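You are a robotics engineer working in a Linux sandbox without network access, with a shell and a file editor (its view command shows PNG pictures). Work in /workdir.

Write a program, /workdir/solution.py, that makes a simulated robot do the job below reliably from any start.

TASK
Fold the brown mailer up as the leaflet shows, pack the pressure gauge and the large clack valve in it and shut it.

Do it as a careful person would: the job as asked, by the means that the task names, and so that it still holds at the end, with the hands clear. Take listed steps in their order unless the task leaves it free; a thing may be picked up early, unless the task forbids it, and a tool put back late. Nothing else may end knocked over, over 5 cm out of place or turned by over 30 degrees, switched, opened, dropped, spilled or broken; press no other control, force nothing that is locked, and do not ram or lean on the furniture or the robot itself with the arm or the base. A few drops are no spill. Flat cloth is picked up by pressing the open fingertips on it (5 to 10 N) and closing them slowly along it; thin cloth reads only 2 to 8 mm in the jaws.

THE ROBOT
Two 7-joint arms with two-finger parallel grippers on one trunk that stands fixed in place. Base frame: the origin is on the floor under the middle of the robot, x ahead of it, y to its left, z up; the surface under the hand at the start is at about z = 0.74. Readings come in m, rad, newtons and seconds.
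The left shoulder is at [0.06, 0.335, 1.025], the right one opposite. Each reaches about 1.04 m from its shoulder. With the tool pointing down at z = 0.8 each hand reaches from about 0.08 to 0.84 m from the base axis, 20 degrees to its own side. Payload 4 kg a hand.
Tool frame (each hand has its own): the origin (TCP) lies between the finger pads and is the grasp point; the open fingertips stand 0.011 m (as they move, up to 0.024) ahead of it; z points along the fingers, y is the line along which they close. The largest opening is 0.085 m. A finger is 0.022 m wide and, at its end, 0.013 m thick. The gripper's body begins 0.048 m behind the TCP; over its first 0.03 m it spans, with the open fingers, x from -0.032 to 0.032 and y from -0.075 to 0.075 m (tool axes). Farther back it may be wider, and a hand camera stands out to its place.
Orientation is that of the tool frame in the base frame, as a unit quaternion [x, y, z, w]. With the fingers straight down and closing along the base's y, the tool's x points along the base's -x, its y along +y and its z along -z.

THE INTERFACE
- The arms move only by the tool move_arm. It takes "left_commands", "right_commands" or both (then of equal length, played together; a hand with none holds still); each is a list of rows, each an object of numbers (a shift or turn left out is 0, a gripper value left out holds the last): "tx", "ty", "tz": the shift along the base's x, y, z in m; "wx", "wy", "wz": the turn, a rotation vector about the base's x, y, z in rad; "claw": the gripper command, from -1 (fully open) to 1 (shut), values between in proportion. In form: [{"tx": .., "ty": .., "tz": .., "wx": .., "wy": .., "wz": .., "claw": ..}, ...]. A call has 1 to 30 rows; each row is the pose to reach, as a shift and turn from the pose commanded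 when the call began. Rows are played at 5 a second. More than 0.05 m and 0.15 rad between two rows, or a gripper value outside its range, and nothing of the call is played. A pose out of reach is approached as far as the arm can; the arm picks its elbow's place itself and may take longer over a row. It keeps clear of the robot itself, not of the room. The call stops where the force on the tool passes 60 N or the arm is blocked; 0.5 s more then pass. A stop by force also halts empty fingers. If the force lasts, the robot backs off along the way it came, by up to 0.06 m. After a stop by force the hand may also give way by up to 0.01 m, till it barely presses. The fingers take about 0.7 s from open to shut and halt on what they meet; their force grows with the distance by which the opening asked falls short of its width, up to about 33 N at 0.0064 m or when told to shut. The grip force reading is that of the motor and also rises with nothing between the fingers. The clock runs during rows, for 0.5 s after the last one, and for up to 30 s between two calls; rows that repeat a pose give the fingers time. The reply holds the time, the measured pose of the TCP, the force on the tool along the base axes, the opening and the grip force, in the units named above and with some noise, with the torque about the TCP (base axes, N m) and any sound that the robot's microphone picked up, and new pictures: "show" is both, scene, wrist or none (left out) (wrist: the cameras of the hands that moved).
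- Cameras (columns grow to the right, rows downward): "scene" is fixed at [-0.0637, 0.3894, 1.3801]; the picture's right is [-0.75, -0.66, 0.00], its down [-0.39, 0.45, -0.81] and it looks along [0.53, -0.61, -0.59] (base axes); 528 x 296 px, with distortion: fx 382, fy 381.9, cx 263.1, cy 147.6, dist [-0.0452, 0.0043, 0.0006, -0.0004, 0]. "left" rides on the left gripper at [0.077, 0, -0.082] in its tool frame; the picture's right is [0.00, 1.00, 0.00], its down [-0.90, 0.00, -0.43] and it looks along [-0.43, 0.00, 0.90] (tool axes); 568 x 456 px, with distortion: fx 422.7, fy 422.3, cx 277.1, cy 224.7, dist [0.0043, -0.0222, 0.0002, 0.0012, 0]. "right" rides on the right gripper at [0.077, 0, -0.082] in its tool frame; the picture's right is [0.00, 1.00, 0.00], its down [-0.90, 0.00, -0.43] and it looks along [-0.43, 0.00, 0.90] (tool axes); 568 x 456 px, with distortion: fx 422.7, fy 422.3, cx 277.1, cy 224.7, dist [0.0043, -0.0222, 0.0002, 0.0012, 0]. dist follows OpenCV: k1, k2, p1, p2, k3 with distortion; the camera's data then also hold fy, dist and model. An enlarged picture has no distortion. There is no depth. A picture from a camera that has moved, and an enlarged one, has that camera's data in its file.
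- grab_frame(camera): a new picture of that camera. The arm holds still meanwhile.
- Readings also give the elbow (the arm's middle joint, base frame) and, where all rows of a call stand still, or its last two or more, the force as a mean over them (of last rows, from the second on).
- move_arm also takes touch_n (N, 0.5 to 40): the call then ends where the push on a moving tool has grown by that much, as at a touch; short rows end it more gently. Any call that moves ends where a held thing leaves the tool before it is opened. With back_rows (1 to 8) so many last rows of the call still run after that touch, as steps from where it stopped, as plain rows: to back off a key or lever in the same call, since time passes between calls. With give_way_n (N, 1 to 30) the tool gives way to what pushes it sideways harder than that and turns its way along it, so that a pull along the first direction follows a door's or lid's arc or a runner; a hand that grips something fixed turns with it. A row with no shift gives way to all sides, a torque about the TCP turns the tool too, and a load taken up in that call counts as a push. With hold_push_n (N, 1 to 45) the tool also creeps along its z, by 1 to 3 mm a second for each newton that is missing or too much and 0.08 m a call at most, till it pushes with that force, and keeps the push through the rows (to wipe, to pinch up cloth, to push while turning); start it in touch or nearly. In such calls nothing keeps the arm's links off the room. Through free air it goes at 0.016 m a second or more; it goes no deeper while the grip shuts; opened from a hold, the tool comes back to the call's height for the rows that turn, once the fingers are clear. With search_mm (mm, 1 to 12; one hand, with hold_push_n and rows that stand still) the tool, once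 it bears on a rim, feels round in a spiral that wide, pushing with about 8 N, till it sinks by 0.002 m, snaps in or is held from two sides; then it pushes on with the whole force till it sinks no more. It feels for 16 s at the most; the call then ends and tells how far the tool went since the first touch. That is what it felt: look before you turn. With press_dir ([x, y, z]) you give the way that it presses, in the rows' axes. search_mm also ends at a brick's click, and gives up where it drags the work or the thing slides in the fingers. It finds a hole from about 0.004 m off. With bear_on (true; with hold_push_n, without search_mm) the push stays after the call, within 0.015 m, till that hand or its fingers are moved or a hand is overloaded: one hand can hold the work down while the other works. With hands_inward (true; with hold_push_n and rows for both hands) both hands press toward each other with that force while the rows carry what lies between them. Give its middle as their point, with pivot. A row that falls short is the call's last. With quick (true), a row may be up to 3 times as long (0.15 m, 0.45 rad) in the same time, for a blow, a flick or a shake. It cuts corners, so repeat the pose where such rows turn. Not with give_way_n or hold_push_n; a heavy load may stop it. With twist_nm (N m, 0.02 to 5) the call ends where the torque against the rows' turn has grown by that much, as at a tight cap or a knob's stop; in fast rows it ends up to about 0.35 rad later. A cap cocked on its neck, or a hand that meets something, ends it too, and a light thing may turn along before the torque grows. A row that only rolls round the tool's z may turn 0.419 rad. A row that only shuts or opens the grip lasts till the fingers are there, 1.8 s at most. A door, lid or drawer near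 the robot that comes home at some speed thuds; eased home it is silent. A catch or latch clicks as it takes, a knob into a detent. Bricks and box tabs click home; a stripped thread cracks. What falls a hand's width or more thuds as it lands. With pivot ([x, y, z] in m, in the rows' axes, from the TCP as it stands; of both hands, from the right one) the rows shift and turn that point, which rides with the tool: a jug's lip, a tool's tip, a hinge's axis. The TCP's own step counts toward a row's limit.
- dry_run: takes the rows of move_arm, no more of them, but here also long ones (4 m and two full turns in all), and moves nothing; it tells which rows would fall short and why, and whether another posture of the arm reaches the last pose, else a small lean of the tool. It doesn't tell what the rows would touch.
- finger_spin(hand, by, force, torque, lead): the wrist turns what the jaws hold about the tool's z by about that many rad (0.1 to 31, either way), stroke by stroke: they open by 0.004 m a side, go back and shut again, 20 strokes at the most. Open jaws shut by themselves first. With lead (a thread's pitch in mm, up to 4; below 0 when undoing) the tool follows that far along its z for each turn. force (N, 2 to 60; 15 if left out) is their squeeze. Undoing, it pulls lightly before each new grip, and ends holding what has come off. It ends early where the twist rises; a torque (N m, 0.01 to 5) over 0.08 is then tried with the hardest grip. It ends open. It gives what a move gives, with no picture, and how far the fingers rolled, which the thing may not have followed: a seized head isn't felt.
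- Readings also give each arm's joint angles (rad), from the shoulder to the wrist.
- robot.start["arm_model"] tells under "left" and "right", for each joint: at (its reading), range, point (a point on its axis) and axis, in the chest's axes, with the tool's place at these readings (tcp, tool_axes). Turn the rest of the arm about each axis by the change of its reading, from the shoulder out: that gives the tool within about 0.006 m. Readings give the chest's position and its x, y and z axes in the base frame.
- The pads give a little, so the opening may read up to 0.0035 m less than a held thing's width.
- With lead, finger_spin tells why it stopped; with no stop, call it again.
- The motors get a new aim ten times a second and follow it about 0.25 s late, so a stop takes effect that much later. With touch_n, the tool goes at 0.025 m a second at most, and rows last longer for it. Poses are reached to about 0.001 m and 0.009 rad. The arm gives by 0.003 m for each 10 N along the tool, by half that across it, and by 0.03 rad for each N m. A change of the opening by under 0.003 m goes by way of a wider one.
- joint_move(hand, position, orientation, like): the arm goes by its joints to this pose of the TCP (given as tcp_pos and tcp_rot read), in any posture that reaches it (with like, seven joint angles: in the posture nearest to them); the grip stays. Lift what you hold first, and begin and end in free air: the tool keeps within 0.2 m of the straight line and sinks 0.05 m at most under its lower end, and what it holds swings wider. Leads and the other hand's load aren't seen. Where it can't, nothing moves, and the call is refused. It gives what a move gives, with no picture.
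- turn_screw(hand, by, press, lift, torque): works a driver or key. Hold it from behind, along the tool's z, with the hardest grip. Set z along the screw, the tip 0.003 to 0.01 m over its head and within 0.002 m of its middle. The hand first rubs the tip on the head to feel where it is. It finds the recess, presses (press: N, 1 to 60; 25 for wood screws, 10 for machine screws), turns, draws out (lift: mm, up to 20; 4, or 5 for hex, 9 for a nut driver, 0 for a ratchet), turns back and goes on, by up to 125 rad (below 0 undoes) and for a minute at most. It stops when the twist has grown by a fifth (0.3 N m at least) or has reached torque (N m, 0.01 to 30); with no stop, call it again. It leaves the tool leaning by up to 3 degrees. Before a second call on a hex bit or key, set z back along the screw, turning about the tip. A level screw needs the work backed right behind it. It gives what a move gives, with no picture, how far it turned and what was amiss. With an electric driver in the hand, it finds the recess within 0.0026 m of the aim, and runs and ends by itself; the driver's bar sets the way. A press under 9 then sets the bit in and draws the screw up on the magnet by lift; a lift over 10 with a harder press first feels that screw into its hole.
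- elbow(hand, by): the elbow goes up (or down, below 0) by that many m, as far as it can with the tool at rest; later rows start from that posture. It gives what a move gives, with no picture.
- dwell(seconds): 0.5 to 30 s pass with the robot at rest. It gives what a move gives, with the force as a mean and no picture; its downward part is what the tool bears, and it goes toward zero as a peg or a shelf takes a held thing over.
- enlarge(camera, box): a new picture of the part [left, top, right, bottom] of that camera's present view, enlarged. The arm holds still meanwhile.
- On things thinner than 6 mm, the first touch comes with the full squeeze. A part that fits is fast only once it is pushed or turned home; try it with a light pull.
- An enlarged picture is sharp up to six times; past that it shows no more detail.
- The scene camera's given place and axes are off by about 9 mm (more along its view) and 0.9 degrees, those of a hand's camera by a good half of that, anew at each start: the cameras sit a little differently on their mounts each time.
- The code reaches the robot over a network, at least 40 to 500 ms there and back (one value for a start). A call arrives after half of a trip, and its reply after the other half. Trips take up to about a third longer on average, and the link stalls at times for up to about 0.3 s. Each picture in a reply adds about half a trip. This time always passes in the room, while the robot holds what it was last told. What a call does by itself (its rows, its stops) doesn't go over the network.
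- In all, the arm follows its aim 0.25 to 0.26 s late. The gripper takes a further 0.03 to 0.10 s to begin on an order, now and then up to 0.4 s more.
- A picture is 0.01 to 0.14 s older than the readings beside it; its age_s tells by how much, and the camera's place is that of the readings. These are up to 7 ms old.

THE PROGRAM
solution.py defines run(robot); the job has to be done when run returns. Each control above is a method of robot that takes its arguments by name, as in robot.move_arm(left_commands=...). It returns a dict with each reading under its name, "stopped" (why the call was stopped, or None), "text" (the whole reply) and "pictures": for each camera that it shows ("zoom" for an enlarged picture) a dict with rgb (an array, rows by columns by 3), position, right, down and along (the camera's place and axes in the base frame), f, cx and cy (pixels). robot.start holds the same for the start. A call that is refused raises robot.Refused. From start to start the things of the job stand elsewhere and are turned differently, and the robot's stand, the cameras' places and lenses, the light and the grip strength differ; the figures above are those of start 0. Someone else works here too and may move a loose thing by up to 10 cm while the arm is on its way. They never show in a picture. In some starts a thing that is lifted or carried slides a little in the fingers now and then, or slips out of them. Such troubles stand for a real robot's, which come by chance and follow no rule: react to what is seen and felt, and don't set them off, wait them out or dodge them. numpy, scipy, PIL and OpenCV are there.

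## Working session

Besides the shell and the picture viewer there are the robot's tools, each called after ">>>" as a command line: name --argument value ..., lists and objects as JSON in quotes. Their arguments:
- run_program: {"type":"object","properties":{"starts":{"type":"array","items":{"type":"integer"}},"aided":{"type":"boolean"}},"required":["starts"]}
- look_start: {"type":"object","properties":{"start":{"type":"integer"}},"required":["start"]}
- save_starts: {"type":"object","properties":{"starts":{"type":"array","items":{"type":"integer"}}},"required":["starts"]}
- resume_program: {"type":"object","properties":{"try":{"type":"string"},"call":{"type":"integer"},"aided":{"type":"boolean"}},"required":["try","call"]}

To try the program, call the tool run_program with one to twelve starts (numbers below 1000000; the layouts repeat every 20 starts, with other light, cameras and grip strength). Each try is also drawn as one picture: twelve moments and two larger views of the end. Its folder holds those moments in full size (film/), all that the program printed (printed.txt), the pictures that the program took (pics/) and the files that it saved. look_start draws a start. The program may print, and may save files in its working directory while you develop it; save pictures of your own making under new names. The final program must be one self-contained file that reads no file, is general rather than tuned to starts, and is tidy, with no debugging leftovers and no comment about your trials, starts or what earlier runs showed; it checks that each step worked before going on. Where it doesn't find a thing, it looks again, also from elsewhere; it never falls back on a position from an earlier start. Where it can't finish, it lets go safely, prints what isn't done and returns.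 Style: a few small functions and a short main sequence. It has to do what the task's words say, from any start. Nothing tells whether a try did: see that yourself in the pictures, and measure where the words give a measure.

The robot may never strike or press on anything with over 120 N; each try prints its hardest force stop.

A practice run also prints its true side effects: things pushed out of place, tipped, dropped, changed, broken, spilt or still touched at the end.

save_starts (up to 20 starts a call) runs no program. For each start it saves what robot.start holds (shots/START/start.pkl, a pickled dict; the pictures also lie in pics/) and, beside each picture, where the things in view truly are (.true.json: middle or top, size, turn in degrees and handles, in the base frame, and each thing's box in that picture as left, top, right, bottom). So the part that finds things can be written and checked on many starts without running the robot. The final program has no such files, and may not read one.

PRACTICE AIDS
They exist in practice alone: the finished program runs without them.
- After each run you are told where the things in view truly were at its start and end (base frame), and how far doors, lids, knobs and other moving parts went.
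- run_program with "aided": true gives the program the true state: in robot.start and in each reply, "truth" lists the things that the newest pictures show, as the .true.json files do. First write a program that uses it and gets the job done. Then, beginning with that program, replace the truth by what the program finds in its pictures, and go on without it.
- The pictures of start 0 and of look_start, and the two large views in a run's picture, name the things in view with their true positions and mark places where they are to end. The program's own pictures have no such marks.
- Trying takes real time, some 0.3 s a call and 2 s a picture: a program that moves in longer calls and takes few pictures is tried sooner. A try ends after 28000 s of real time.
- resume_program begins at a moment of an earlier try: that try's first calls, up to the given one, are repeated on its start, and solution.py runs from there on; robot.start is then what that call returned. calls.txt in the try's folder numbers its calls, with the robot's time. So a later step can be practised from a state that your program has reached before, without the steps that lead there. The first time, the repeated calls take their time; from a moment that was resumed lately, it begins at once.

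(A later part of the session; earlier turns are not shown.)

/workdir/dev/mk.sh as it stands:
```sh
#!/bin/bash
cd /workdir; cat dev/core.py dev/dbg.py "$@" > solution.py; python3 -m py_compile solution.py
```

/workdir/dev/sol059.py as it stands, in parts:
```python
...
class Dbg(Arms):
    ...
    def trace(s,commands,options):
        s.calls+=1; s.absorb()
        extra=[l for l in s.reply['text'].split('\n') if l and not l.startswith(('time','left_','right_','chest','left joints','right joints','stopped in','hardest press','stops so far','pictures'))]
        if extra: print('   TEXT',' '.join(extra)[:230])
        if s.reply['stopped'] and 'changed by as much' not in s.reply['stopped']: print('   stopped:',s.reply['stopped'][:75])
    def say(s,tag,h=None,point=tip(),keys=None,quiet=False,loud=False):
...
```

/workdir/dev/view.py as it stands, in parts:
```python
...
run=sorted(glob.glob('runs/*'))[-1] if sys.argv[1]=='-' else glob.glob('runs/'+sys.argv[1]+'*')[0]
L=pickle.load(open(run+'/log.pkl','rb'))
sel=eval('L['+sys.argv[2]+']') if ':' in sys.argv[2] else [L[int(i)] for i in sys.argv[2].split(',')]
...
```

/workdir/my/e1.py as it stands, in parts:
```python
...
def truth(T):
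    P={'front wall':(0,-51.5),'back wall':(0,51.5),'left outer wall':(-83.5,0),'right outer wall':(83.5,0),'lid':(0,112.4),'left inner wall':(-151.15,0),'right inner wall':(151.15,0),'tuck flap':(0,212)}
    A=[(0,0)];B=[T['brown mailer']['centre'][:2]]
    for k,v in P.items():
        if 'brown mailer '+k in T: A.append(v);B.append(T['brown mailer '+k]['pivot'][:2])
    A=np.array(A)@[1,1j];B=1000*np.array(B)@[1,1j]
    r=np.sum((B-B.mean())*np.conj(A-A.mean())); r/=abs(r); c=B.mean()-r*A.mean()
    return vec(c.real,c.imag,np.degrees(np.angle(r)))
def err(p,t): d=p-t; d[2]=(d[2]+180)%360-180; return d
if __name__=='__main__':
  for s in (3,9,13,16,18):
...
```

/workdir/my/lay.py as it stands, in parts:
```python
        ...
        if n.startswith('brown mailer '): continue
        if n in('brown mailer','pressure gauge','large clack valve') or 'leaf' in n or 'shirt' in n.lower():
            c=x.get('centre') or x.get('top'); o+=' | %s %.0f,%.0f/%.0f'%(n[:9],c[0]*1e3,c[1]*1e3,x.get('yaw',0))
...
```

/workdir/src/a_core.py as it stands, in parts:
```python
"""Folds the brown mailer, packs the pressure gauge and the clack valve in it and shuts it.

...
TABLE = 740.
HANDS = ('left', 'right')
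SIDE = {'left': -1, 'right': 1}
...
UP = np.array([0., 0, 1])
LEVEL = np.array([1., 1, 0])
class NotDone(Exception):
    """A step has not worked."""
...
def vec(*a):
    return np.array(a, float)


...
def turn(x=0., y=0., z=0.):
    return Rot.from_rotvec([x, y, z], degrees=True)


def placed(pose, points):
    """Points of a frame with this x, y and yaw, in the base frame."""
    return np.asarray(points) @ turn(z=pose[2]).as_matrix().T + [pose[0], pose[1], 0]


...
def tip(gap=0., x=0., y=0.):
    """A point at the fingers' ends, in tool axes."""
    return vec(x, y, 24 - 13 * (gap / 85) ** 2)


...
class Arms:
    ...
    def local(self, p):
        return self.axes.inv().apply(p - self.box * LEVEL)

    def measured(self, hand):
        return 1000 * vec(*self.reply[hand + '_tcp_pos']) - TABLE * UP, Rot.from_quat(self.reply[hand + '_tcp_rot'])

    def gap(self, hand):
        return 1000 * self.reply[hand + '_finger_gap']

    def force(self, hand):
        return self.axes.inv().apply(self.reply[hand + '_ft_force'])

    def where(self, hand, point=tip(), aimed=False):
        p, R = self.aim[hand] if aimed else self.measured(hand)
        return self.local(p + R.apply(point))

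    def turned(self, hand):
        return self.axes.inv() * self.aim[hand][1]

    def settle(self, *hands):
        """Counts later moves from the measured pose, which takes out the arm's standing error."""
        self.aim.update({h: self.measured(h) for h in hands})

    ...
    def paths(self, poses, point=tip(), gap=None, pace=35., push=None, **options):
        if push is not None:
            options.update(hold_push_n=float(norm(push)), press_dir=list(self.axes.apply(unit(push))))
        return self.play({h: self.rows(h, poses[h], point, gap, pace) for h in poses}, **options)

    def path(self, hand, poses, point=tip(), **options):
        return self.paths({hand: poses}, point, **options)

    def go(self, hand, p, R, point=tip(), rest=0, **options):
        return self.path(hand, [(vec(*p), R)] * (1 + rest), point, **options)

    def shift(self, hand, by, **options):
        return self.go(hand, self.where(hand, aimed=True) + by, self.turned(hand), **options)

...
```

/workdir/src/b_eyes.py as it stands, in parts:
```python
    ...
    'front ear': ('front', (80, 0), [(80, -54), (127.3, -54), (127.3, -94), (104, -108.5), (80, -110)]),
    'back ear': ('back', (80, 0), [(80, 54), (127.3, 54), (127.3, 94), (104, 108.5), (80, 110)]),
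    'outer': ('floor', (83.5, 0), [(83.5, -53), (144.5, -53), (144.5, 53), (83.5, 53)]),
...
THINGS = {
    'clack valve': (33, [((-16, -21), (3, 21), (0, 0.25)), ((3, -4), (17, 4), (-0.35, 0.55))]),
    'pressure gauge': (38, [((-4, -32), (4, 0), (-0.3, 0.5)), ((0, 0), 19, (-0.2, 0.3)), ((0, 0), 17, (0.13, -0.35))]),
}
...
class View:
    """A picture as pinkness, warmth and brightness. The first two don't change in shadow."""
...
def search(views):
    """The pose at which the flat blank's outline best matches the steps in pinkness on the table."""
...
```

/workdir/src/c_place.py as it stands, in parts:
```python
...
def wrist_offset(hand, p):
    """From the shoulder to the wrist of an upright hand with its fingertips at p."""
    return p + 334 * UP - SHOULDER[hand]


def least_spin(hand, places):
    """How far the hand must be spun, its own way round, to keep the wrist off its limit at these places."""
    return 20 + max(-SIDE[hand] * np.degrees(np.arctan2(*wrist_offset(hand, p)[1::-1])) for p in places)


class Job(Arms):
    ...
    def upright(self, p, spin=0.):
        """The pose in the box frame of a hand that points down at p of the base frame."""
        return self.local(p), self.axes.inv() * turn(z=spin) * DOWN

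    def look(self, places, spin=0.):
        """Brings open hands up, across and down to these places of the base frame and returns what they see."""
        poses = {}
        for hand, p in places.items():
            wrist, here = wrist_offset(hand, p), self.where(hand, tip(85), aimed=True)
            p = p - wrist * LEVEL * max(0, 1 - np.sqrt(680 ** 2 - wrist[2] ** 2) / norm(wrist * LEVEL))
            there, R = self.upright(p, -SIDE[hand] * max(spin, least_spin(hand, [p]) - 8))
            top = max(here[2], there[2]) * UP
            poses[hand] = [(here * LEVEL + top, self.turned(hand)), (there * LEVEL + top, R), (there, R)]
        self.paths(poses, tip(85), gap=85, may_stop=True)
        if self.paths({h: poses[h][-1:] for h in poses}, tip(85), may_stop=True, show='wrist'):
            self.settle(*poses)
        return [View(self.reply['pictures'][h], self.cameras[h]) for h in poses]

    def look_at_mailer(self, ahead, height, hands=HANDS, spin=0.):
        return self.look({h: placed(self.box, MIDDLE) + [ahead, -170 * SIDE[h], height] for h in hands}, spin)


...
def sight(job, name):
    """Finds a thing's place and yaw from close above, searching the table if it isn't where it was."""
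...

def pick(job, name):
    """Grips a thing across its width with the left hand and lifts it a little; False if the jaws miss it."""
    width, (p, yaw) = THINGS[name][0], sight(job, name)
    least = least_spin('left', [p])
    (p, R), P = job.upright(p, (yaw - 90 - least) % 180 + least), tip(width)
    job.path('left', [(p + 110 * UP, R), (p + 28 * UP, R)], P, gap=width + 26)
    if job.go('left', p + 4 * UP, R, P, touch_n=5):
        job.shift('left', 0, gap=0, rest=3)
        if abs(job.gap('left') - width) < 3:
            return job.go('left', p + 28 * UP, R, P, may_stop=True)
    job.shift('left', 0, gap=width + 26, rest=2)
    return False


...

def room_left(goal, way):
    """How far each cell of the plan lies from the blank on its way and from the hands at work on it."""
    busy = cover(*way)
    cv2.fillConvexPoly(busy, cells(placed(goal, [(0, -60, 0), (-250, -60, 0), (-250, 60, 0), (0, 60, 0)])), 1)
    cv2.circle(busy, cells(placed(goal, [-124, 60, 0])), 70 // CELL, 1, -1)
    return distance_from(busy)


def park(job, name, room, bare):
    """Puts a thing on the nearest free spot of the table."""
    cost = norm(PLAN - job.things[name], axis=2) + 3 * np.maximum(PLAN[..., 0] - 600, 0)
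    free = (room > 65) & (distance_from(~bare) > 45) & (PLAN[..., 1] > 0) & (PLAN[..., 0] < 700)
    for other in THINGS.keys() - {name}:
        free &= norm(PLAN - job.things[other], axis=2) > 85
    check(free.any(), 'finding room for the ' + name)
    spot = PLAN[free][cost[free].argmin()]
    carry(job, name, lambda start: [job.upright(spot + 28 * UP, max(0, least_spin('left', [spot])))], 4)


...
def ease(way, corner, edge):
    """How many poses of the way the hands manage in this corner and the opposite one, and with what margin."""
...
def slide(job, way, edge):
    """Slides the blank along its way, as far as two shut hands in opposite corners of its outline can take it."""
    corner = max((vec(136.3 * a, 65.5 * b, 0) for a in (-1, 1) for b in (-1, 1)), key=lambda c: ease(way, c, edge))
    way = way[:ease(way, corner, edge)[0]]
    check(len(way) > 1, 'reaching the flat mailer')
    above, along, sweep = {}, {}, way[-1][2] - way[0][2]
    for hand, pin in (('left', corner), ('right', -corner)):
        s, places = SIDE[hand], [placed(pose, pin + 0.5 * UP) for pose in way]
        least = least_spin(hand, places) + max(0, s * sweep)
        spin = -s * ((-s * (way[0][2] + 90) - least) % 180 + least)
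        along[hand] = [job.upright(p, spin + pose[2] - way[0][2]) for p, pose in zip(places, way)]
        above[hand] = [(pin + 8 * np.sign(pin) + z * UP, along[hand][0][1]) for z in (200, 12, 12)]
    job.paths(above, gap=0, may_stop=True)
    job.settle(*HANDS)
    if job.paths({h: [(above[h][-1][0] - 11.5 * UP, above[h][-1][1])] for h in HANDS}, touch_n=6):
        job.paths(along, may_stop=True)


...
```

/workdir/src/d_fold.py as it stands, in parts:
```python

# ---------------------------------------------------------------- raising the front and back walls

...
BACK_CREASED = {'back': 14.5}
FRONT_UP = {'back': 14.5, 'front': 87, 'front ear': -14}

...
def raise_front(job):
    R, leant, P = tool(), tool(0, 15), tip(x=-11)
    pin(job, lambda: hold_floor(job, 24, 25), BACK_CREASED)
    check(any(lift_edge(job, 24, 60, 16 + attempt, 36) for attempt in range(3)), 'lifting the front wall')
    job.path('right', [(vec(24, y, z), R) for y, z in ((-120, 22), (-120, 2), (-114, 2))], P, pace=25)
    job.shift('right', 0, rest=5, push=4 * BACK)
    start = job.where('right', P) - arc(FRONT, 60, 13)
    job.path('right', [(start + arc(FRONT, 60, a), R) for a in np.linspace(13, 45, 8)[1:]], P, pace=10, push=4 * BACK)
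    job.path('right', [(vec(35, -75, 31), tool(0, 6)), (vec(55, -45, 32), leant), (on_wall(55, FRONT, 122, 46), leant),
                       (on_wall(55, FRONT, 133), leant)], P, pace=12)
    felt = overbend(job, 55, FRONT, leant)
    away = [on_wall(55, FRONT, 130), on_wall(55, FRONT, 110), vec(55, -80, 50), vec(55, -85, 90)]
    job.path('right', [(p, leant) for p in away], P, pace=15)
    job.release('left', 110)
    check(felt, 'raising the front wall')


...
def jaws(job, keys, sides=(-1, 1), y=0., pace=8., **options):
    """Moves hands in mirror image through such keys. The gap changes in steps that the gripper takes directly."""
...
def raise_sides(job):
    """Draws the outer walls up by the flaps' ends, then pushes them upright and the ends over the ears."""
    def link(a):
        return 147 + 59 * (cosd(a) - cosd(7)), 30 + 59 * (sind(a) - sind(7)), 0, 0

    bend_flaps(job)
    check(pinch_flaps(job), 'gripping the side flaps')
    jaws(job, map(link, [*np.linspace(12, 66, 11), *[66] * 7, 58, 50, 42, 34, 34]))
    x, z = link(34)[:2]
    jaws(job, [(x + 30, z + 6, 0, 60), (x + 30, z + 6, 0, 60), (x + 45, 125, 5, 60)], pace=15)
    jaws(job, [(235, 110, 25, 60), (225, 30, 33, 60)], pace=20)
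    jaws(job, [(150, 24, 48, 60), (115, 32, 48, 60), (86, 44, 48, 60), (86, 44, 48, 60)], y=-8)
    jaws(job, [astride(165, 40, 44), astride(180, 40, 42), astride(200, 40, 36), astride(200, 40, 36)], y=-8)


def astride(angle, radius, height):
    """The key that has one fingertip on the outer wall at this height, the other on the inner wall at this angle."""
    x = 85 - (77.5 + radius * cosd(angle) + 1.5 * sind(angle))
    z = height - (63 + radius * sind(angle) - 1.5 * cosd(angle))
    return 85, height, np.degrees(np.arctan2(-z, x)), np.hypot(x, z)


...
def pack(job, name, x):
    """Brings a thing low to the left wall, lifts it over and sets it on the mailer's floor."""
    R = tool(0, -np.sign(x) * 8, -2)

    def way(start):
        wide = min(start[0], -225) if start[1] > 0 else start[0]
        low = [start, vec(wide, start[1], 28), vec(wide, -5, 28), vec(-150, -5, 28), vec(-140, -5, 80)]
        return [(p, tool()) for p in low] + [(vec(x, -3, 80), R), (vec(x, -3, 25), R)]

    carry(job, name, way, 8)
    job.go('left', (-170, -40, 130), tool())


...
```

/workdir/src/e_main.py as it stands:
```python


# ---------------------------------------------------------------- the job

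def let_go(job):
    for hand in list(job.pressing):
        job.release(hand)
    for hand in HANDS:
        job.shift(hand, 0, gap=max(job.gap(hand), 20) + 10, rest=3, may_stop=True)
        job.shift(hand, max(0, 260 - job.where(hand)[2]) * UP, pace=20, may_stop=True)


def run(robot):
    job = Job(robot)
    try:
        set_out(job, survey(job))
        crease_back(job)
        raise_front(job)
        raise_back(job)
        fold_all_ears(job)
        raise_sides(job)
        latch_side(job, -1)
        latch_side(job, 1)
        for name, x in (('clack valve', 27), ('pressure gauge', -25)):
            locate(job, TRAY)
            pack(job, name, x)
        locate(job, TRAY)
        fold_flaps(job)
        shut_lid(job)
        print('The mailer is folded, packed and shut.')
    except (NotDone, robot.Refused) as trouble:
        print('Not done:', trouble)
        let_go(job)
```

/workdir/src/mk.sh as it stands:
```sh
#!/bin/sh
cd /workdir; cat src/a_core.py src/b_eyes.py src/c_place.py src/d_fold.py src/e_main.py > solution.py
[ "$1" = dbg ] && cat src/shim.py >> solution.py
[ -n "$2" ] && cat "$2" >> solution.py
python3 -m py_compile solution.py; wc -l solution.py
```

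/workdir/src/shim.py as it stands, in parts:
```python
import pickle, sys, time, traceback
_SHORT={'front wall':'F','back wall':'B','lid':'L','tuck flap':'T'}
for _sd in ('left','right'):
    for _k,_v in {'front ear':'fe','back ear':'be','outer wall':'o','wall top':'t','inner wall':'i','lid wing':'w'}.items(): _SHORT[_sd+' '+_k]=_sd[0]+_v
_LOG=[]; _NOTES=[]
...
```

```bash
cd /workdir; python3 - <<'E'
s=open('src/d_fold.py').read()
s=s.replace("jaws(job, map(link, [*np.linspace(12, 66, 11), *[66] * 7, 58, 50, 42, 34, 34]))","jaws(job, [link(a) for a in (*np.linspace(12, 66, 11), *[66] * 7, 58, 50, 42, 34, 34)])")
s=s.replace("        wide = min(start[0], -225) if start[1] > 0 else start[0]\n","        wide = min(start[0], -225)\n")
s=s.replace("    carry(job, name, way, 8)\n","    carry(job, name, way, 8, lambda p: all(abs(job.local(p)) < [70, 45, 1]))\n")
open('src/d_fold.py','w').write(s)
s=open('src/c_place.py').read()
a=s.index("def pick("); b=s.index("def room_left")
s=s[:a]+'''def pick(job, p, yaw, width):
    """Grips a thing across its width with the left hand and lifts it a little; False if the jaws miss it."""
    least = least_spin('left', [p])
    (p, R), P = job.upright(p, (yaw - 90 - least) % 180 + least), tip(width)
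    job.path('left', [(p + 110 * UP, R), (p + 28 * UP, R)], P, gap=width + 26)
    if job.go('left', p + 4 * UP, R, P, touch_n=5):
        job.shift('left', 0, gap=0, rest=3)
        if abs(job.gap('left') - width) < 3:
            return job.go('left', p + 28 * UP, R, P, may_stop=True)
    job.shift('left', 0, gap=width + 26, rest=2)
    return False


def carry(job, name, way, height, is_there):
    """Picks a thing up, takes it along way(its place) and sets it down at the end; again if it slips out."""
    width = THINGS[name][0]
    for _ in range(6):
        p, yaw = sight(job, name)
        if is_there(p):
            return
        if not pick(job, p, yaw, width):
            continue
        job.path('left', way(job.where('left', tip(width))), tip(width), pace=25, may_stop=True)
        if job.gap('left') > width - 5:
            job.shift('left', (height - job.where('left', tip(width))[2]) * UP, touch_n=4)
        job.things[name], held = placed(job.box, job.where('left', tip(width))) * LEVEL, job.gap('left') > width - 5
        job.shift('left', 0, gap=width + 8, rest=2)
        job.shift('left', 85 * UP)
        if held and is_there(job.things[name]):
            return
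    raise NotDone('carrying the ' + name)


'''+s[b:]
s=s.replace('''    carry(job, name, lambda start: [job.upright(spot + 28 * UP, max(0, least_spin('left', [spot])))], 4)
''','''    end = job.upright(spot + 28 * UP, max(0, least_spin('left', [spot])))
    carry(job, name, lambda start: [end], 4, lambda p: norm(p - spot) < 8)
''')
old=s[s.index("        poses = {}\n"):s.index("        return [View(self.reply")]
new='''        rise, poses = {}, {}
        for hand, p in places.items():
            wrist, here = wrist_offset(hand, p), self.where(hand, tip(85), aimed=True)
            p = p - wrist * LEVEL * max(0, 1 - np.sqrt(680 ** 2 - wrist[2] ** 2) / norm(wrist * LEVEL))
            there, R = self.upright(p, -SIDE[hand] * max(spin, least_spin(hand, [p]) - 8))
            top = max(here[2], there[2]) * UP
            rise[hand], poses[hand] = [(here * LEVEL + top, self.turned(hand))], [(there * LEVEL + top, R), (there, R)]
        self.paths(rise, tip(85))
        self.paths(poses, tip(85), gap=85)
        if self.paths({h: poses[h][-1:] for h in poses}, tip(85), show='wrist'):
            self.settle(*poses)
'''
s=s.replace(old,new)
s=s.replace('''    corner = max((vec(136.3 * a, 65.5 * b, 0) for a in (-1, 1) for b in (-1, 1)), key=lambda c: ease(way, c, edge))
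    way = way[:ease(way, corner, edge)[0]]
''','''    corner = max((vec(136.3 * a, 65.5 * b, 0) for a in (-1, 1) for b in (-1, 1)), key=lambda c: ease(way, c, edge))
    way = way[:ease(way, corner, edge)[0]]
''')
open('src/c_place.py','w').write(s)
E
src/mk.sh dbg
cat > dev/log.py <<'E'
"""log.py RUN(e.g. 061_start3) [regex on stack] : prints the calls of a shim log"""
import sys,pickle,glob,re,numpy as np
exec(open('/workdir/src/a_core.py').read())
SH={'front wall':'F','back wall':'B','lid':'L','tuck flap':'T'}
for sd in ('left','right'):
    for k,v in {'front ear':'fe','back ear':'be','outer wall':'o','wall top':'t','inner wall':'i','lid wing':'w'}.items(): SH[sd+' '+k]=sd[0]+v
SKIP=('play','paths','path','go','shift','call','<lambda>','<genexpr>','<listcomp>','look_at_mailer')
def load(run):
    L,notes=pickle.load(open(glob.glob('/workdir/runs/'+run)[0]+'/log.pkl','rb')); A={}; TH={}
    for n,e in enumerate(L):
        T={x['name']:x for x in e.get('truth') or []}; TH.update(T); e['T']=T; e['TH']=dict(TH); e['n']=n+1
        e['fresh']={SH[k[13:]]:x['now'] for k,x in T.items() if k[13:] in SH}; A.update(e['fresh']); e['A']=dict(A)
        e['tag']='/'.join(x for x in e['stack'] if x.split(':')[0] not in SKIP)
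        e['true']=true_box(T,A); e['after']=L[n+1]['notes'] if n+1<len(L) else notes
    return L
def true_box(T,A):
    P={'front wall':(0,-51.5),'back wall':(0,51.5),'left outer wall':(-83.5,0),'right outer wall':(83.5,0)}
    if abs(A.get('B',0))<1: P.update({'lid':(0,112.4),'tuck flap':(0,212)})
    if abs(A.get('lo',0))<1 and abs(A.get('ro',0))<1: P.update({'left inner wall':(-151.15,0),'right inner wall':(151.15,0)})
    a=[];b=[];yaw=None
    if 'brown mailer' in T: a.append((0,0)); b.append(T['brown mailer']['centre'][:2]); yaw=T['brown mailer']['yaw']
    for k,v in P.items():
        if 'brown mailer '+k in T: a.append(v); b.append(T['brown mailer '+k]['pivot'][:2])
    if len(a)<2 and yaw is None: return None
    a=np.array(a)@[1,1j]; b=1000*np.array(b)@[1,1j]
    r=np.sum((b-b.mean())*np.conj(a-a.mean()))+(1e4*np.exp(1j*np.radians(yaw)) if yaw is not None else 0); r/=abs(r); c=b.mean()-r*a.mean()
    return vec(c.real,c.imag,np.degrees(np.angle(r)))
def rel(box,p):
    d=turn(z=-box[2]).apply((p-box)*LEVEL); d[2]=(p[2]-box[2]+180)%360-180; return d
def extra(e):
    x=[l for l in e['text'].split('\n') if l and not l.startswith(('time','left_','right_','chest','left joints','right joints','stopped in','hardest press','stops so far','pictures'))]
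    st=e['stopped'] or ''
    return ('' if not st else ' STOP '+('touch' if 'changed by as much' in st else st[11:75]))+(' TEXT '+' '.join(x)[:150].replace('out of reach, approached as far as the arm can','OOR') if x else '')
def pose(e,h):
    ax=turn(z=e['box'][2]).inv(); R=Rot.from_quat(e[h+'_tcp_rot']); g=1000*e[h+'_finger_gap']; p=1000*vec(*e[h+'_tcp_pos'])-TABLE*UP
    return ax.apply(p+R.apply(tip(g))-e['box']*LEVEL),ax.apply(e[h+'_ft_force']),g,(ax.apply(p-e['want'][h][0]) if h in e['want'] else None)
def line(e,prev=None,keys=None):
    o='%d t%.0f %s'%(e['n'],e['time'],e['tag'] if prev is None else e['tag'].split('/')[-1] if prev['tag'].split(':')[0]==e['tag'].split(':')[0] else e['tag'])
    for h in (e['want'] or HANDS):
        p,f,g,d=pose(e,h); o+=' %s %.0f,%.0f,%.1f g%.1f f%.0f,%.0f,%.0f'%(h[0].upper(),*p,g,*f)
        if d is not None and norm(d)>2: o+=' e%.0f,%.0f,%.0f'%tuple(d)
    o+=' |'+''.join(' %s=%.0f'%(k,v) for k,v in e['fresh'].items() if (k in keys if keys else prev is None and abs(v)>1.5 or prev is not None and abs(v-prev['A'].get(k,0))>1.5))
    if e['true'] is not None:
        d=rel(e['box'],e['true'])
        if norm(d)>1.5: o+=' box%.0f,%.0f,%.1f'%tuple(d)
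    for k,v in e['after']:
        if k=='fit': o+=' FIT %.2f'%v[1]+(' err %.1f,%.1f,%.1f'%tuple(rel(e['true'],v[0])) if e['true'] is not None else '')
        if k=='find':
            t=e['TH'].get('large clack valve' if 'valve' in v[0] else v[0]); o+=' FIND %s %.2f'%(v[0][:5],v[1])
            if t and v[2] is not None: o+=' off %.0f,%.0f'%(norm(v[2][:2]-1000*vec(*t['centre'][:2])),(v[3]-t['yaw']+90)%180-90)
    return (o+extra(e)).replace('-0,','0,').replace('-0 ','0 ')
if __name__=='__main__':
    L=load(sys.argv[1]); pat=sys.argv[2] if len(sys.argv)>2 else '.'; prev=None
    for e in L:
        ok=(eval('%d in range(%s)'%(e['n'],pat.replace('-',','))) if re.fullmatch(r'\d+-\d+',pat) else re.search(pat,e['tag']+extra(e)+(' FIT' if e['after'] else '')))
        if ok: print(line(e,prev,sys.argv[3].split() if len(sys.argv)>3 else None)); prev=e
E
```

```text
1033 solution.py
```

>>> run_program --starts '[10,0,9,3]' --aided true

```text
start 10: the program ran to its end; ended at 648 s after 256 calls; force stops 0; side effects: none; picture: runs/061_start10/film.png
truly, at the start (base frame, m): brown mailer middle [0.492, -0.15, 0.741], turned -96.0 degrees; pressure gauge middle [0.338, 0.173, 0.748], turned 37.0 degrees; brown mailer inside top [0.496, -0.151, 0.743], turned -96.0 degrees; large clack valve middle [0.559, 0.204, 0.749], turned -147.0 degrees; brown mailer back wall middle [0.574, -0.158, 0.741], turned to -0.0 degrees (shut 90.0, open 0.0); whistle bowl middle [0.577, 0.395, 0.799], turned -90.0 degrees; brown mailer right outer wall middle [0.481, -0.264, 0.741], turned to -0.0 degrees (shut 90.0, open 0.0); brown mailer right back ear middle [0.562, -0.26, 0.741], turned to 0.0 degrees (shut 90.0, open 0.0); whistle disc middle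 [0.509, 0.393, 0.758], turned -90.0 degrees; brown mailer front wall middle [0.411, -0.142, 0.741], turned to 0.0 degrees (shut 90.0, open 0.0); brown mailer right wall top middle [0.478, -0.298, 0.741], turned to -0.0 degrees (shut 90.0, open 0.0); brown mailer right front ear middle [0.402, -0.244, 0.741], turned to -0.0 degrees (shut 90.0, open 0.0); brown mailer right inner wall middle [0.474, -0.33, 0.741], turned to -0.0 degrees (shut 90.0, open 0.0); brown mailer left inner wall middle [0.51, 0.03, 0.741], turned to -0.0 degrees (shut 90.0, open 0.0); brown mailer lid middle [0.654, -0.166, 0.741], turned to -0.0 degrees (shut 90.0, open 0.0); brown mailer right lid wing middle [0.645, -0.26, 0.741], turned to 0.0 degrees (shut 90.0, open 0.0)
truly, at the end (base frame, m): brown mailer middle [0.438, -0.126, 0.741], turned -86.0 degrees; pressure gauge middle [0.418, -0.107, 0.751], turned -76.0 degrees; brown mailer inside top [0.442, -0.125, 0.743], turned -86.0 degrees; large clack valve middle [0.434, -0.16, 0.752], turned -175.0 degrees; brown mailer tuck flap middle [0.384, -0.13, 0.873], turned to -5.8 degrees (shut 90.0, open 0.0); brown mailer right lid wing middle [0.44, -0.198, 0.81], turned to 88.2 degrees (shut 90.0, open 0.0); brown mailer left lid wing middle [0.43, -0.059, 0.811], turned to 103.2 degrees (shut 90.0, open 0.0); brown mailer left wall top middle [0.433, -0.046, 0.803], turned to 88.9 degrees (shut 90.0, open 0.0); brown mailer right wall top middle [0.444, -0.206, 0.803], turned to 88.9 degrees (shut 90.0, open 0.0); brown mailer right front ear middle [0.413, -0.208, 0.772], turned to 89.4 degrees (shut 90.0, open 0.0); brown mailer left front ear middle [0.402, -0.048, 0.772], turned to 89.4 degrees (shut 90.0, open 0.0); brown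 mailer left outer wall middle [0.432, -0.042, 0.772], turned to 89.5 degrees (shut 90.0, open 0.0); brown mailer right outer wall middle [0.445, -0.209, 0.772], turned to 89.5 degrees (shut 90.0, open 0.0); brown mailer right inner wall middle [0.444, -0.202, 0.773], turned to 90.4 degrees (shut 90.0, open 0.0); brown mailer lid middle [0.446, -0.125, 0.829], turned to 56.3 degrees (shut 90.0, open 0.0); brown mailer front wall middle [0.385, -0.13, 0.772], turned to 85.9 degrees (shut 90.0, open 0.0)
truly, parts that move: brown mailer back wall turns from 90 (shut) to 0 (open) degrees: -0 at the start, -0 to 148.3 on the way, 86 at the end; brown mailer right outer wall turns from 90 (shut) to 0 (open) degrees: -0 at the start, -0.1 to 90.4 on the way, 89.5 at the end; brown mailer right back ear turns from 90 (shut) to 0 (open) degrees: 0 at the start, -27.8 to 148.9 on the way, 89.4 at the end; brown mailer front wall turns from 90 (shut) to 0 (open) degrees: 0 at the start, -0.1 to 146.9 on the way, 85.9 at the end; brown mailer right wall top turns from 90 (shut) to 0 (open) degrees: -0 at the start, -1 to 97.7 on the way, 88.9 at the end; brown mailer right front ear turns from 90 (shut) to 0 (open) degrees: -0 at the start, -27.9 to 148.8 on the way, 89.4 at the end; brown mailer right inner wall turns from 90 (shut) to 0 (open) degrees: -0 at the start, -0 to 99.3 on the way, 90.4 at the end; brown mailer left inner wall turns from 90 (shut) to 0 (open) degrees: -0 at the start, -0 to 106.9 on the way, 90.4 at the end
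The mailer is folded, packed and shut.

start 0: the program ran to its end; ended at 621 s after 260 calls; force stops 0; side effects: none; picture: runs/061_start0/film.png
truly, at the start (base frame, m): brown mailer middle [0.368, -0.149, 0.741], turned -93.0 degrees; pressure gauge middle [0.497, 0.061, 0.748], turned 55.0 degrees; brown mailer inside top [0.371, -0.15, 0.743], turned -93.0 degrees; large clack valve middle [0.482, 0.149, 0.749], turned -31.0 degrees; brown mailer right lid wing middle [0.524, -0.253, 0.741], turned to 0.0 degrees (shut 90.0, open 0.0); brown mailer right back ear middle [0.442, -0.256, 0.741], turned to 0.0 degrees (shut 90.0, open 0.0); brown mailer right inner wall middle [0.357, -0.33, 0.741], turned to -0.0 degrees (shut 90.0, open 0.0); brown mailer right wall top middle [0.359, -0.297, 0.741], turned to -0.0 degrees (shut 90.0, open 0.0); brown mailer right outer wall middle [0.361, -0.263, 0.741], turned to -0.0 degrees (shut 90.0, open 0.0); brown mailer lid middle [0.53, -0.159, 0.741], turned to -0.0 degrees (shut 90.0, open 0.0); brown mailer tuck flap middle [0.606, -0.163, 0.741], turned to -0.0 degrees (shut 90.0, open 0.0); brown mailer back wall middle [0.45, -0.154, 0.741], turned to -0.0 degrees (shut 90.0, open 0.0); whistle bowl middle [0.477, 0.345, 0.799], turned -90.0 degrees; brown mailer left inner wall middle [0.378, 0.031, 0.741], turned to -0.0 degrees (shut 90.0, open 0.0); whistle disc middle [0.409, 0.343, 0.758], turned -90.0 degrees; mailer leaflet middle [0.773, -0.135, 0.873], turned -90.0 degrees
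truly, at the end (base frame, m): brown mailer middle [0.39, -0.133, 0.741], turned -90.0 degrees; pressure gauge middle [0.372, -0.112, 0.751], turned -80.0 degrees; brown mailer inside top [0.394, -0.133, 0.743], turned -90.0 degrees; large clack valve middle [0.383, -0.167, 0.752], turned -178.0 degrees; brown mailer right lid wing middle [0.387, -0.206, 0.813], turned to 88.1 degrees (shut 90.0, open 0.0); brown mailer left lid wing middle [0.387, -0.066, 0.814], turned to 103.1 degrees (shut 90.0, open 0.0); brown mailer right wall top middle [0.39, -0.213, 0.802], turned to 94.0 degrees (shut 90.0, open 0.0); brown mailer left wall top middle [0.39, -0.053, 0.803], turned to 86.6 degrees (shut 90.0, open 0.0); brown mailer tuck flap middle [0.333, -0.133, 0.853], turned to 52.6 degrees (shut 90.0, open 0.0); brown mailer right front ear middle [0.359, -0.213, 0.772], turned to 89.4 degrees (shut 90.0, open 0.0); brown mailer right outer wall middle [0.39, -0.216, 0.772], turned to 89.6 degrees (shut 90.0, open 0.0); brown mailer left front ear middle [0.358, -0.053, 0.772], turned to 89.4 degrees (shut 90.0, open 0.0); brown mailer left outer wall middle [0.39, -0.049, 0.772], turned to 89.5 degrees (shut 90.0, open 0.0); brown mailer right inner wall middle [0.39, -0.209, 0.772], turned to 85.3 degrees (shut 90.0, open 0.0); brown mailer lid middle [0.399, -0.133, 0.832], turned to 53.2 degrees (shut 90.0, open 0.0); brown mailer left inner wall middle [0.39, -0.057, 0.773], turned to 92.7 degrees (shut 90.0, open 0.0)
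truly, parts that move: brown mailer right lid wing turns from 90 (shut) to 0 (open) degrees: 0 at the start, -0.2 to 142.6 on the way, 88.1 at the end; brown mailer right back ear turns from 90 (shut) to 0 (open) degrees: 0 at the start, -27.8 to 147.8 on the way, 89.4 at the end; brown mailer right inner wall turns from 90 (shut) to 0 (open) degrees: -0 at the start, -0 to 109.5 on the way, 85.3 at the end; brown mailer right wall top turns from 90 (shut) to 0 (open) degrees: -0 at the start, -1.5 to 97.5 on the way, 94 at the end; brown mailer right outer wall turns from 90 (shut) to 0 (open) degrees: -0 at the start, -0.1 to 90.4 on the way, 89.6 at the end; brown mailer lid turns from 90 (shut) to 0 (open) degrees: -0 at the start, -0.8 to 85.2 on the way, 53.2 at the end; brown mailer tuck flap turns from 90 (shut) to 0 (open) degrees: -0 at the start, -0 to 115.4 on the way, 52.6 at the end; brown mailer back wall turns from 90 (shut) to 0 (open) degrees: -0 at the start, -0 to 148.3 on the way, 86.1 at the end
The mailer is folded, packed and shut.

start 9: the program ran to its end; ended at 382 s after 169 calls; force stops 0; side effects: none; picture: runs/061_start9/film.png
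truly, at the start (base frame, m): brown mailer middle [0.44, -0.117, 0.741], turned 144.0 degrees; pressure gauge middle [0.433, 0.112, 0.748], turned -154.0 degrees; brown mailer inside top [0.438, -0.12, 0.743], turned 144.0 degrees; large clack valve middle [0.519, 0.014, 0.749], turned 178.0 degrees; whistle bowl middle [0.577, 0.245, 0.799], turned -90.0 degrees; whistle disc middle [0.509, 0.243, 0.758], turned -90.0 degrees; whistle bell middle [0.583, 0.315, 0.773], turned -90.0 degrees; copper washer middle [0.513, 0.3, 0.759], turned -90.0 degrees; valve bonnet middle [0.513, 0.365, 0.768], turned -90.0 degrees; spacer sleeve middle [0.583, 0.38, 0.771], turned -90.0 degrees; brown mailer left back ear middle [0.475, -0.243, 0.741], turned to 0.0 degrees (shut 90.0, open 0.0); brown mailer left lid wing middle [0.419, -0.304, 0.741], turned to 0.0 degrees (shut 90.0, open 0.0); brown mailer left outer wall middle [0.532, -0.185, 0.741], turned to -0.0 degrees (shut 90.0, open 0.0); brown mailer left wall top middle [0.559, -0.205, 0.741], turned to -0.0 degrees (shut 90.0, open 0.0); brown mailer back wall middle [0.391, -0.183, 0.741], turned to -0.0 degrees (shut 90.0, open 0.0); brown mailer left inner wall middle [0.586, -0.224, 0.741], turned to -0.0 degrees (shut 90.0, open 0.0)
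truly, at the end (base frame, m): brown mailer middle [0.425, -0.123, 0.755], turned -92.0 degrees; pressure gauge middle [0.646, 0.118, 0.748], turned 80.0 degrees; brown mailer inside top [0.429, -0.123, 0.755], turned -92.0 degrees; large clack valve middle [0.555, 0.16, 0.749], turned 180.0 degrees; brown mailer front wall middle [0.346, -0.12, 0.776], turned to 0.1 degrees (shut 90.0, open 0.0); brown mailer right front ear middle [0.344, -0.223, 0.776], turned to 0.1 degrees (shut 90.0, open 0.0); brown mailer left front ear middle [0.35, -0.018, 0.776], turned to 0.0 degrees (shut 90.0, open 0.0); brown mailer back wall middle [0.505, -0.125, 0.742], turned to 14.8 degrees (shut 90.0, open 0.0); brown mailer left outer wall middle [0.428, -0.009, 0.755], turned to 0.5 degrees (shut 90.0, open 0.0); brown mailer right outer wall middle [0.422, -0.237, 0.755], turned to 0.6 degrees (shut 90.0, open 0.0); brown mailer left back ear middle [0.506, -0.022, 0.742], turned to 0.5 degrees (shut 90.0, open 0.0); brown mailer left wall top middle [0.429, 0.025, 0.756], turned to 0.1 degrees (shut 90.0, open 0.0); brown mailer right back ear middle [0.501, -0.227, 0.742], turned to 0.1 degrees (shut 90.0, open 0.0); brown mailer right wall top middle [0.421, -0.27, 0.756], turned to 0.1 degrees (shut 90.0, open 0.0); brown mailer lid middle [0.586, -0.127, 0.742], turned to 0.1 degrees (shut 90.0, open 0.0); brown mailer left inner wall middle [0.43, 0.058, 0.756], turned to 0.0 degrees (shut 90.0, open 0.0)
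truly, parts that move: brown mailer left back ear turns from 90 (shut) to 0 (open) degrees: 0 at the start, -0.2 to 0.5 on the way, 0.5 at the end; brown mailer left lid wing turns from 90 (shut) to 0 (open) degrees: 0 at the start, 0 to 0.5 on the way, 0.5 at the end; brown mailer left outer wall turns from 90 (shut) to 0 (open) degrees: -0 at the start, -0 to 4.8 on the way, 0.5 at the end; brown mailer left wall top turns from 90 (shut) to 0 (open) degrees: -0 at the start, -0 to 0.1 on the way, 0.1 at the end; brown mailer back wall turns from 90 (shut) to 0 (open) degrees: -0 at the start, -0 to 49.8 on the way, 14.8 at the end; brown mailer left inner wall turns from 90 (shut) to 0 (open) degrees: -0 at the start, -0 to -0 on the way, 0 at the end; brown mailer lid turns from 90 (shut) to 0 (open) degrees: -0 at the start, -0 to 0.2 on the way, 0.1 at the end; brown mailer tuck flap turns from 90 (shut) to 0 (open) degrees: -0 at the start, -0 to -0 on the way, 0 at the end
Not done: lifting the front wall

start 3: the program ran to its end; ended at 661 s after 248 calls; force stops 0; side effects: none; picture: runs/061_start3/film.png
truly, at the start (base frame, m): brown mailer middle [0.481, -0.114, 0.741], turned -103.0 degrees; pressure gauge middle [0.705, 0.145, 0.748], turned 177.0 degrees; brown mailer inside top [0.485, -0.115, 0.743], turned -103.0 degrees; large clack valve middle [0.428, 0.094, 0.749], turned -97.0 degrees; brown mailer right back ear middle [0.537, -0.232, 0.741], turned to 0.0 degrees (shut 90.0, open 0.0); brown mailer right outer wall middle [0.456, -0.225, 0.741], turned to -0.0 degrees (shut 90.0, open 0.0); brown mailer right wall top middle [0.448, -0.258, 0.741], turned to -0.0 degrees (shut 90.0, open 0.0); brown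 mailer right inner wall middle [0.441, -0.29, 0.741], turned to -0.0 degrees (shut 90.0, open 0.0); whistle disc middle [0.559, 0.293, 0.758], turned -90.0 degrees; whistle bowl middle [0.627, 0.295, 0.799], turned -90.0 degrees; brown mailer back wall middle [0.561, -0.132, 0.741], turned to -0.0 degrees (shut 90.0, open 0.0); brown mailer right front ear middle [0.38, -0.196, 0.741], turned to -0.0 degrees (shut 90.0, open 0.0); brown mailer right lid wing middle [0.619, -0.242, 0.741], turned to 0.0 degrees (shut 90.0, open 0.0); copper washer middle [0.563, 0.35, 0.759], turned -90.0 degrees; brown mailer front wall middle [0.402, -0.095, 0.741], turned to 0.0 degrees (shut 90.0, open 0.0); brown mailer lid middle [0.64, -0.15, 0.741], turned to -0.0 degrees (shut 90.0, open 0.0)
truly, at the end (base frame, m): brown mailer middle [0.443, -0.122, 0.741], turned -86.0 degrees; pressure gauge middle [0.438, -0.101, 0.751], turned 87.0 degrees; large clack valve middle [0.433, -0.159, 0.752], turned -175.0 degrees; brown mailer right lid wing middle [0.445, -0.195, 0.811], turned to 88.2 degrees (shut 90.0, open 0.0); brown mailer left lid wing middle [0.435, -0.055, 0.812], turned to 103.3 degrees (shut 90.0, open 0.0); brown mailer left wall top middle [0.438, -0.042, 0.803], turned to 88.2 degrees (shut 90.0, open 0.0); brown mailer right wall top middle [0.449, -0.202, 0.803], turned to 87.1 degrees (shut 90.0, open 0.0); brown mailer tuck flap middle [0.384, -0.126, 0.857], turned to 34.0 degrees (shut 90.0, open 0.0); brown mailer right front ear middle [0.418, -0.204, 0.772], turned to 89.4 degrees (shut 90.0, open 0.0); brown mailer left front ear middle [0.407, -0.044, 0.772], turned to 89.4 degrees (shut 90.0, open 0.0); brown mailer left outer wall middle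 [0.437, -0.038, 0.772], turned to 89.5 degrees (shut 90.0, open 0.0); brown mailer right outer wall middle [0.449, -0.205, 0.772], turned to 89.5 degrees (shut 90.0, open 0.0); brown mailer left inner wall middle [0.438, -0.046, 0.773], turned to 91.1 degrees (shut 90.0, open 0.0); brown mailer right inner wall middle [0.449, -0.198, 0.773], turned to 92.2 degrees (shut 90.0, open 0.0); brown mailer lid middle [0.452, -0.121, 0.83], turned to 55.3 degrees (shut 90.0, open 0.0); brown mailer front wall middle [0.39, -0.126, 0.772], turned to 85.8 degrees (shut 90.0, open 0.0)
truly, parts that move: brown mailer right back ear turns from 90 (shut) to 0 (open) degrees: 0 at the start, -25.7 to 147 on the way, 89.4 at the end; brown mailer right outer wall turns from 90 (shut) to 0 (open) degrees: -0 at the start, -0.1 to 90.4 on the way, 89.5 at the end; brown mailer right wall top turns from 90 (shut) to 0 (open) degrees: -0 at the start, -1.5 to 97.3 on the way, 87.1 at the end; brown mailer right inner wall turns from 90 (shut) to 0 (open) degrees: -0 at the start, -0 to 108.5 on the way, 92.2 at the end; brown mailer back wall turns from 90 (shut) to 0 (open) degrees: -0 at the start, -0 to 147.2 on the way, 86 at the end; brown mailer right front ear turns from 90 (shut) to 0 (open) degrees: -0 at the start, -27.9 to 148.1 on the way, 89.4 at the end; brown mailer right lid wing turns from 90 (shut) to 0 (open) degrees: 0 at the start, -0.3 to 144.2 on the way, 88.2 at the end; brown mailer front wall turns from 90 (shut) to 0 (open) degrees: 0 at the start, -2.2 to 146.8 on the way, 85.8 at the end
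The mailer is folded, packed and shut.
```

```bash
cd /workdir; python3 dev/log.py 061_start9 'FIT|lift_edge|STOP|TEXT|slide|carry' | cut -c1-210
```

```text
15 t30 survey:462/look:441 L 101,-90,200.1 g85.1 f0,0,0 e1,3,0 R -99,182,201.6 g85.3 f-1,0,1 | box3,3,-0.3 FIT 0.47 err -0.5,0.0,-0.3
19 t47 look:441 L 169,-43,219.4 g85.1 f0,0,0 e-1,-2,-1 R -33,233,220.0 g85.3 f0,0,0 | FIT 0.43 err -0.3,0.2,-0.3 FIND clack 0.80 off 1,-86 FIND clack 0.86 off 1,-86 FIND press 0.78 off 9,10 FIND press 0.45 off 
23 t72 set_out:621/park:559/carry:526/sight:497/look:439 L 169,-43,219.3 g85.1 f0,0,1 |
24 t74 look:440 L 31,-140,109.4 g85.1 f0,0,1 |
25 t75 look:441 L 32,-141,109.9 g85.1 f0,0,-1 | FIND clack 0.80 off 2,-86
26 t78 pick:513 L 13,-155,32.1 g59.2 f0,0,0 e-2,-1,0 |
27 t79 pick:514 L 14,-155,8.6 g59.2 f1,0,-1 |
28 t81 pick:515 L 14,-154,4.6 g33.6 f0,1,0 |
29 t82 pick:517 L 13,-156,28.8 g33.6 f1,0,0 e-1,-2,1 |
30 t84 carry:531 L 72,-293,27.5 g33.6 f0,-1,-2 |
31 t85 carry:533 L 72,-293,5.4 g33.6 f0,0,-1 |
32 t87 carry:535 L 72,-293,6.3 g41.3 f0,0,0 |
33 t88 carry:536 L 72,-292,91.7 g41.3 f0,0,0 |
36 t93 look:441 L 168,-42,219.8 g85.2 f0,0,0 e-2,-1,0 R -34,234,220.1 g85.3 f0,0,0 | FIT 0.44 err -0.5,0.1,-0.3
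40 t98 look:439 L 168,-42,219.9 g85.2 f0,0,0 |
41 t101 look:440 L 152,-164,110.6 g85.2 f-1,1,1 |
42 t102 look:441 L 152,-164,111.4 g85.2 f0,0,0 | FIND press 0.82 off 9,9
43 t107 pick:513 L 134,-176,31.4 g64.4 f1,0,0 e-1,2,-2 |
44 t109 pick:514 L 134,-177,8.1 g64.4 f-1,-1,0 |
45 t111 pick:515 L 133,-177,3.8 g37.3 f0,0,0 |
46 t112 pick:517 L 133,-177,27.6 g37.3 f0,-1,0 |
47 t116 carry:531 L -16,-307,26.8 g37.3 f0,0,0 |
48 t117 carry:533 L -15,-306,3.6 g37.3 f1,-1,0 |
49 t118 carry:535 L -15,-306,4.9 g46.1 f0,0,0 |
50 t120 carry:536 L -15,-307,90.4 g46.1 f1,0,0 |
53 t125 look:441 L 169,-41,218.9 g84.9 f0,1,0 R -33,233,220.6 g85.3 f0,1,1 | FIT 0.43 err -0.4,0.2,-0.2
54 t131 slide:606 L 143,-73,11.9 g0.0 f-1,0,0 R -145,73,12.7 g0.0 f-1,0,0 |
55 t132 slide:608 L 146,-74,0.4 g0.0 f-1,0,0 R -143,74,0.6 g0.0 f0,1,0 |
56 t137 slide:609 L 147,46,1.1 g0.0 f0,1,2 e2,1,1 R -109,-118,-0.2 g0.0 f1,0,2 | box19,-35,57.5
59 t144 look:441 L 171,-42,220.6 g85.0 f0,0,0 R -33,234,218.2 g85.2 f-1,-1,1 e0,2,-2 | box19,-34,57.3 FIT 0.05 err 10.1,39.3,-52.3
68 t162 look:441 L 23,-143,269.8 g85.0 f0,0,0 R 138,175,268.9 g85.2 f0,0,-1 | box3,1,0.7 FIT 0.68 err -0.3,-0.0,-0.3
69 t170 slide:606 L -145,-74,12.6 g0.0 f0,0,0 R 144,79,200.9 g0.0 f0,0,1 e0,2,-1 |
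70 t172 slide:606 L -145,-74,12.5 g0.0 f1,0,0 R 144,74,10.9 g0.0 f0,0,0 |
71 t173 slide:608 L -143,-73,0.4 g0.0 f1,-1,1 R 145,74,0.3 g0.0 f1,0,0 |
72 t177 slide:609 L 52,-120,2.6 g0.0 f-1,0,5 e0,0,2 R 24,182,2.9 g0.0 f1,0,3 e0,2,2 | box34,22,40.9
75 t186 look:441 L 21,-144,218.9 g85.2 f0,0,0 R 139,176,221.2 g85.1 f-1,1,1 | box34,22,41.0 FIT 0.04 err -84.8,18.7,-54.8
84 t203 look:441 L -104,-113,270.2 g85.2 f0,0,0 R 190,55,271.6 g85.1 f1,0,0 | box4,-1,1.4 FIT 0.67 err 0.1,-0.1,-0.2
85 t210 slide:606 L -148,-71,12.0 g0.0 f1,-2,-1 e-4,2,0 R 144,75,73.6 g0.0 f-1,0,-1 |
86 t212 slide:606 L -148,-72,11.9 g0.0 f0,0,-1 e-4,2,0 R 142,73,12.4 g0.0 f0,0,0 e-2,0,0 |
87 t213 slide:608 L -143,-75,0.0 g0.0 f0,1,-1 e1,-2,0 R 145,72,0.8 g0.0 f-1,0,0 |
88 t215 slide:609 L -79,-121,2.7 g0.0 f-3,1,7 e0,-2,2 R 99,126,2.6 g0.0 f2,-2,6 e3,-1,2 | box8,7,20.6
91 t223 look:441 L -105,-113,219.3 g85.1 f0,1,0 e3,-2,-1 R 192,54,217.9 g84.8 f1,0,0 e2,2,-2 | box8,7,20.5 FIT 0.07 err -2.4,-15.8,-13.8
100 t240 look:441 L -153,-69,270.0 g85.1 f0,0,0 R 183,-9,268.6 g84.8 f0,0,1 | box2,-1,1.7 FIT 0.69 err 0.3,-0.2,-0.1
101 t248 slide:606 L -145,-74,13.4 g0.0 f0,0,-1 R 145,72,12.7 g0.1 f0,-1,0 |
102 t249 slide:608 L -144,-72,0.0 g0.0 f0,0,-1 R 144,73,0.6 g0.1 f-1,0,0 |
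103 t251 slide:609 L -126,-84,1.8 g0.0 f-2,1,6 e0,3,1 R 121,82,2.7 g0.1 f-1,-1,3 e-3,0,2 | box4,1,4.4
106 t259 look:441 L -156,-63,218.6 g85.3 f0,0,0 R 178,-14,220.5 g85.2 f0,0,0 e-3,1,0 | box4,0,4.4 FIT 0.73 err 0.1,-0.2,-0.2
107 t266 slide:606 L -145,-72,12.4 g0.1 f1,0,0 e-1,2,0 R 145,72,13.1 g0.0 f0,1,0 |
108 t267 slide:608 L -144,-74,-0.1 g0.1 f0,1,1 R 144,74,0.4 g0.0 f0,0,0 |
109 t269 slide:609 L -136,-78,2.0 g0.1 f-1,1,4 R 124,72,2.0 g0.0 f1,-2,7 e-1,0,2 | box-4,-1,2.8
112 t277 look:441 L -163,-52,219.4 g85.1 f1,0,-1 R 176,-26,219.0 g84.8 f0,-1,-1 | box-4,-1,2.8 FIT 0.71 err 0.1,-0.2,-0.3
114 t282 crease_back:689/pin:658/hold_floor:647/hold:186 L -16,85,7.0 g0.1 f0,0,1 e-1,0,6 | STOP touch
118 t286 look:441 R 172,-35,220.0 g84.8 f1,-1,0 | FIT 0.67 err 1.1,-1.3,0.0
119 t290 lift_edge:670 R -21,-129,9.3 g0.2 f-1,1,0 e0,2,1 | box-1,1,0.0
120 t292 lift_edge:672 R -21,-131,-0.6 g0.2 f0,-6,1 e1,-6,0 | box-1,1,0.0
121 t293 lift_edge:673 R -21,-131,-0.5 g0.2 f0,-11,3 e1,-5,0 | box-1,1,0.0
122 t296 lift_edge:676 R -22,-67,45.8 g0.2 f0,0,0 e0,55,-4 | box-1,1,0.0
123 t299 lift_edge:681 R -21,-125,55.0 g0.2 f0,0,0 e1,-1,2 | box-1,1,0.0
128 t305 hold:186 L -16,85,7.1 g0.1 f-1,-1,1 e0,0,6 | box-1,1,0.0 STOP touch
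132 t311 look:441 R 170,-37,218.7 g85.2 f0,0,-1 e-2,-1,-1 | box-1,1,0.0 FIT 0.71 err 0.9,-0.5,-0.1
133 t315 lift_edge:670 R -21,-131,6.8 g0.2 f0,0,0 |
134 t316 lift_edge:672 R -22,-124,0.0 g0.2 f0,1,0 |
135 t317 lift_edge:673 R -22,-123,0.2 g0.2 f0,-14,3 e0,3,1 |
136 t320 lift_edge:676 R -22,-114,50.9 g0.2 f-1,-13,1 | B=14 F=10 lo=2 box-1,2,0.2
137 t324 lift_edge:676 R -22,-89,97.5 g0.2 f1,-11,6 | B=31 F=15 lo=4 box-1,8,0.3
138 t327 lift_edge:676 R -22,-51,134.4 g0.2 f1,-8,7 e0,2,1 | B=50 ro=3 box-1,19,0.2
139 t329 lift_edge:681 R -23,-121,51.1 g0.2 f0,1,0 e-1,4,-2 | B=14 F=0 lo=3 box-1,2,0.2
144 t336 raise_front:711/pin:658/hold_floor:647/hold:186 L 28,25,7.0 g0.1 f-1,0,1 e-2,0,6 | ro=1 lo=1 STOP touch
148 t342 look:441 R 173,-35,220.8 g85.3 f0,0,0 | FIT 0.65 err 1.4,-1.2,-0.1
149 t345 lift_edge:670 R 23,-133,7.4 g0.0 f0,0,0 | box-1,1,0.1
150 t346 lift_edge:672 R 25,-130,-0.3 g0.0 f-1,-9,1 e1,-4,0 | box-1,1,0.1
151 t348 lift_edge:673 R 25,-130,-0.2 g0.0 f-1,-16,3 e1,-4,0 | box-1,1,0.1
152 t350 lift_edge:676 R 25,-111,17.2 g0.0 f1,1,-1 e0,16,-1 | box-1,2,-0.1
153 t351 lift_edge:681 R 23,-132,15.0 g0.0 f-1,0,0 | box-1,2,-0.1
154 t354 lift_edge:670 R 26,-131,8.8 g0.0 f0,0,-1 | box-1,2,-0.1
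155 t355 lift_edge:672 R 25,-129,-0.7 g0.0 f2,-6,2 e0,-4,0 | box-1,2,-0.1
156 t356 lift_edge:673 R 25,-129,-0.6 g0.0 f1,-16,3 e1,-4,0 | box-1,2,-0.1
157 t358 lift_edge:676 R 23,-100,16.8 g0.0 f-1,0,-1 e-1,25,-1 | box-1,2,-0.1
158 t360 lift_edge:681 R 24,-131,15.0 g0.0 f0,-1,0 | box-1,2,-0.1
159 t363 lift_edge:670 R 23,-133,7.2 g0.0 f0,-1,0 | box-1,2,-0.1
160 t364 lift_edge:672 R 24,-129,-0.7 g0.0 f0,-9,4 e0,-4,0 | box-1,2,-0.1
161 t365 lift_edge:673 R 24,-129,-0.6 g0.0 f-1,-18,6 e0,-4,0 | box-1,2,-0.1
162 t367 lift_edge:676 R 24,-100,15.8 g0.0 f0,0,0 e0,25,-2 | box-1,2,-0.3
163 t369 lift_edge:681 R 24,-132,15.3 g0.0 f0,0,0 | box-1,2,-0.3
```

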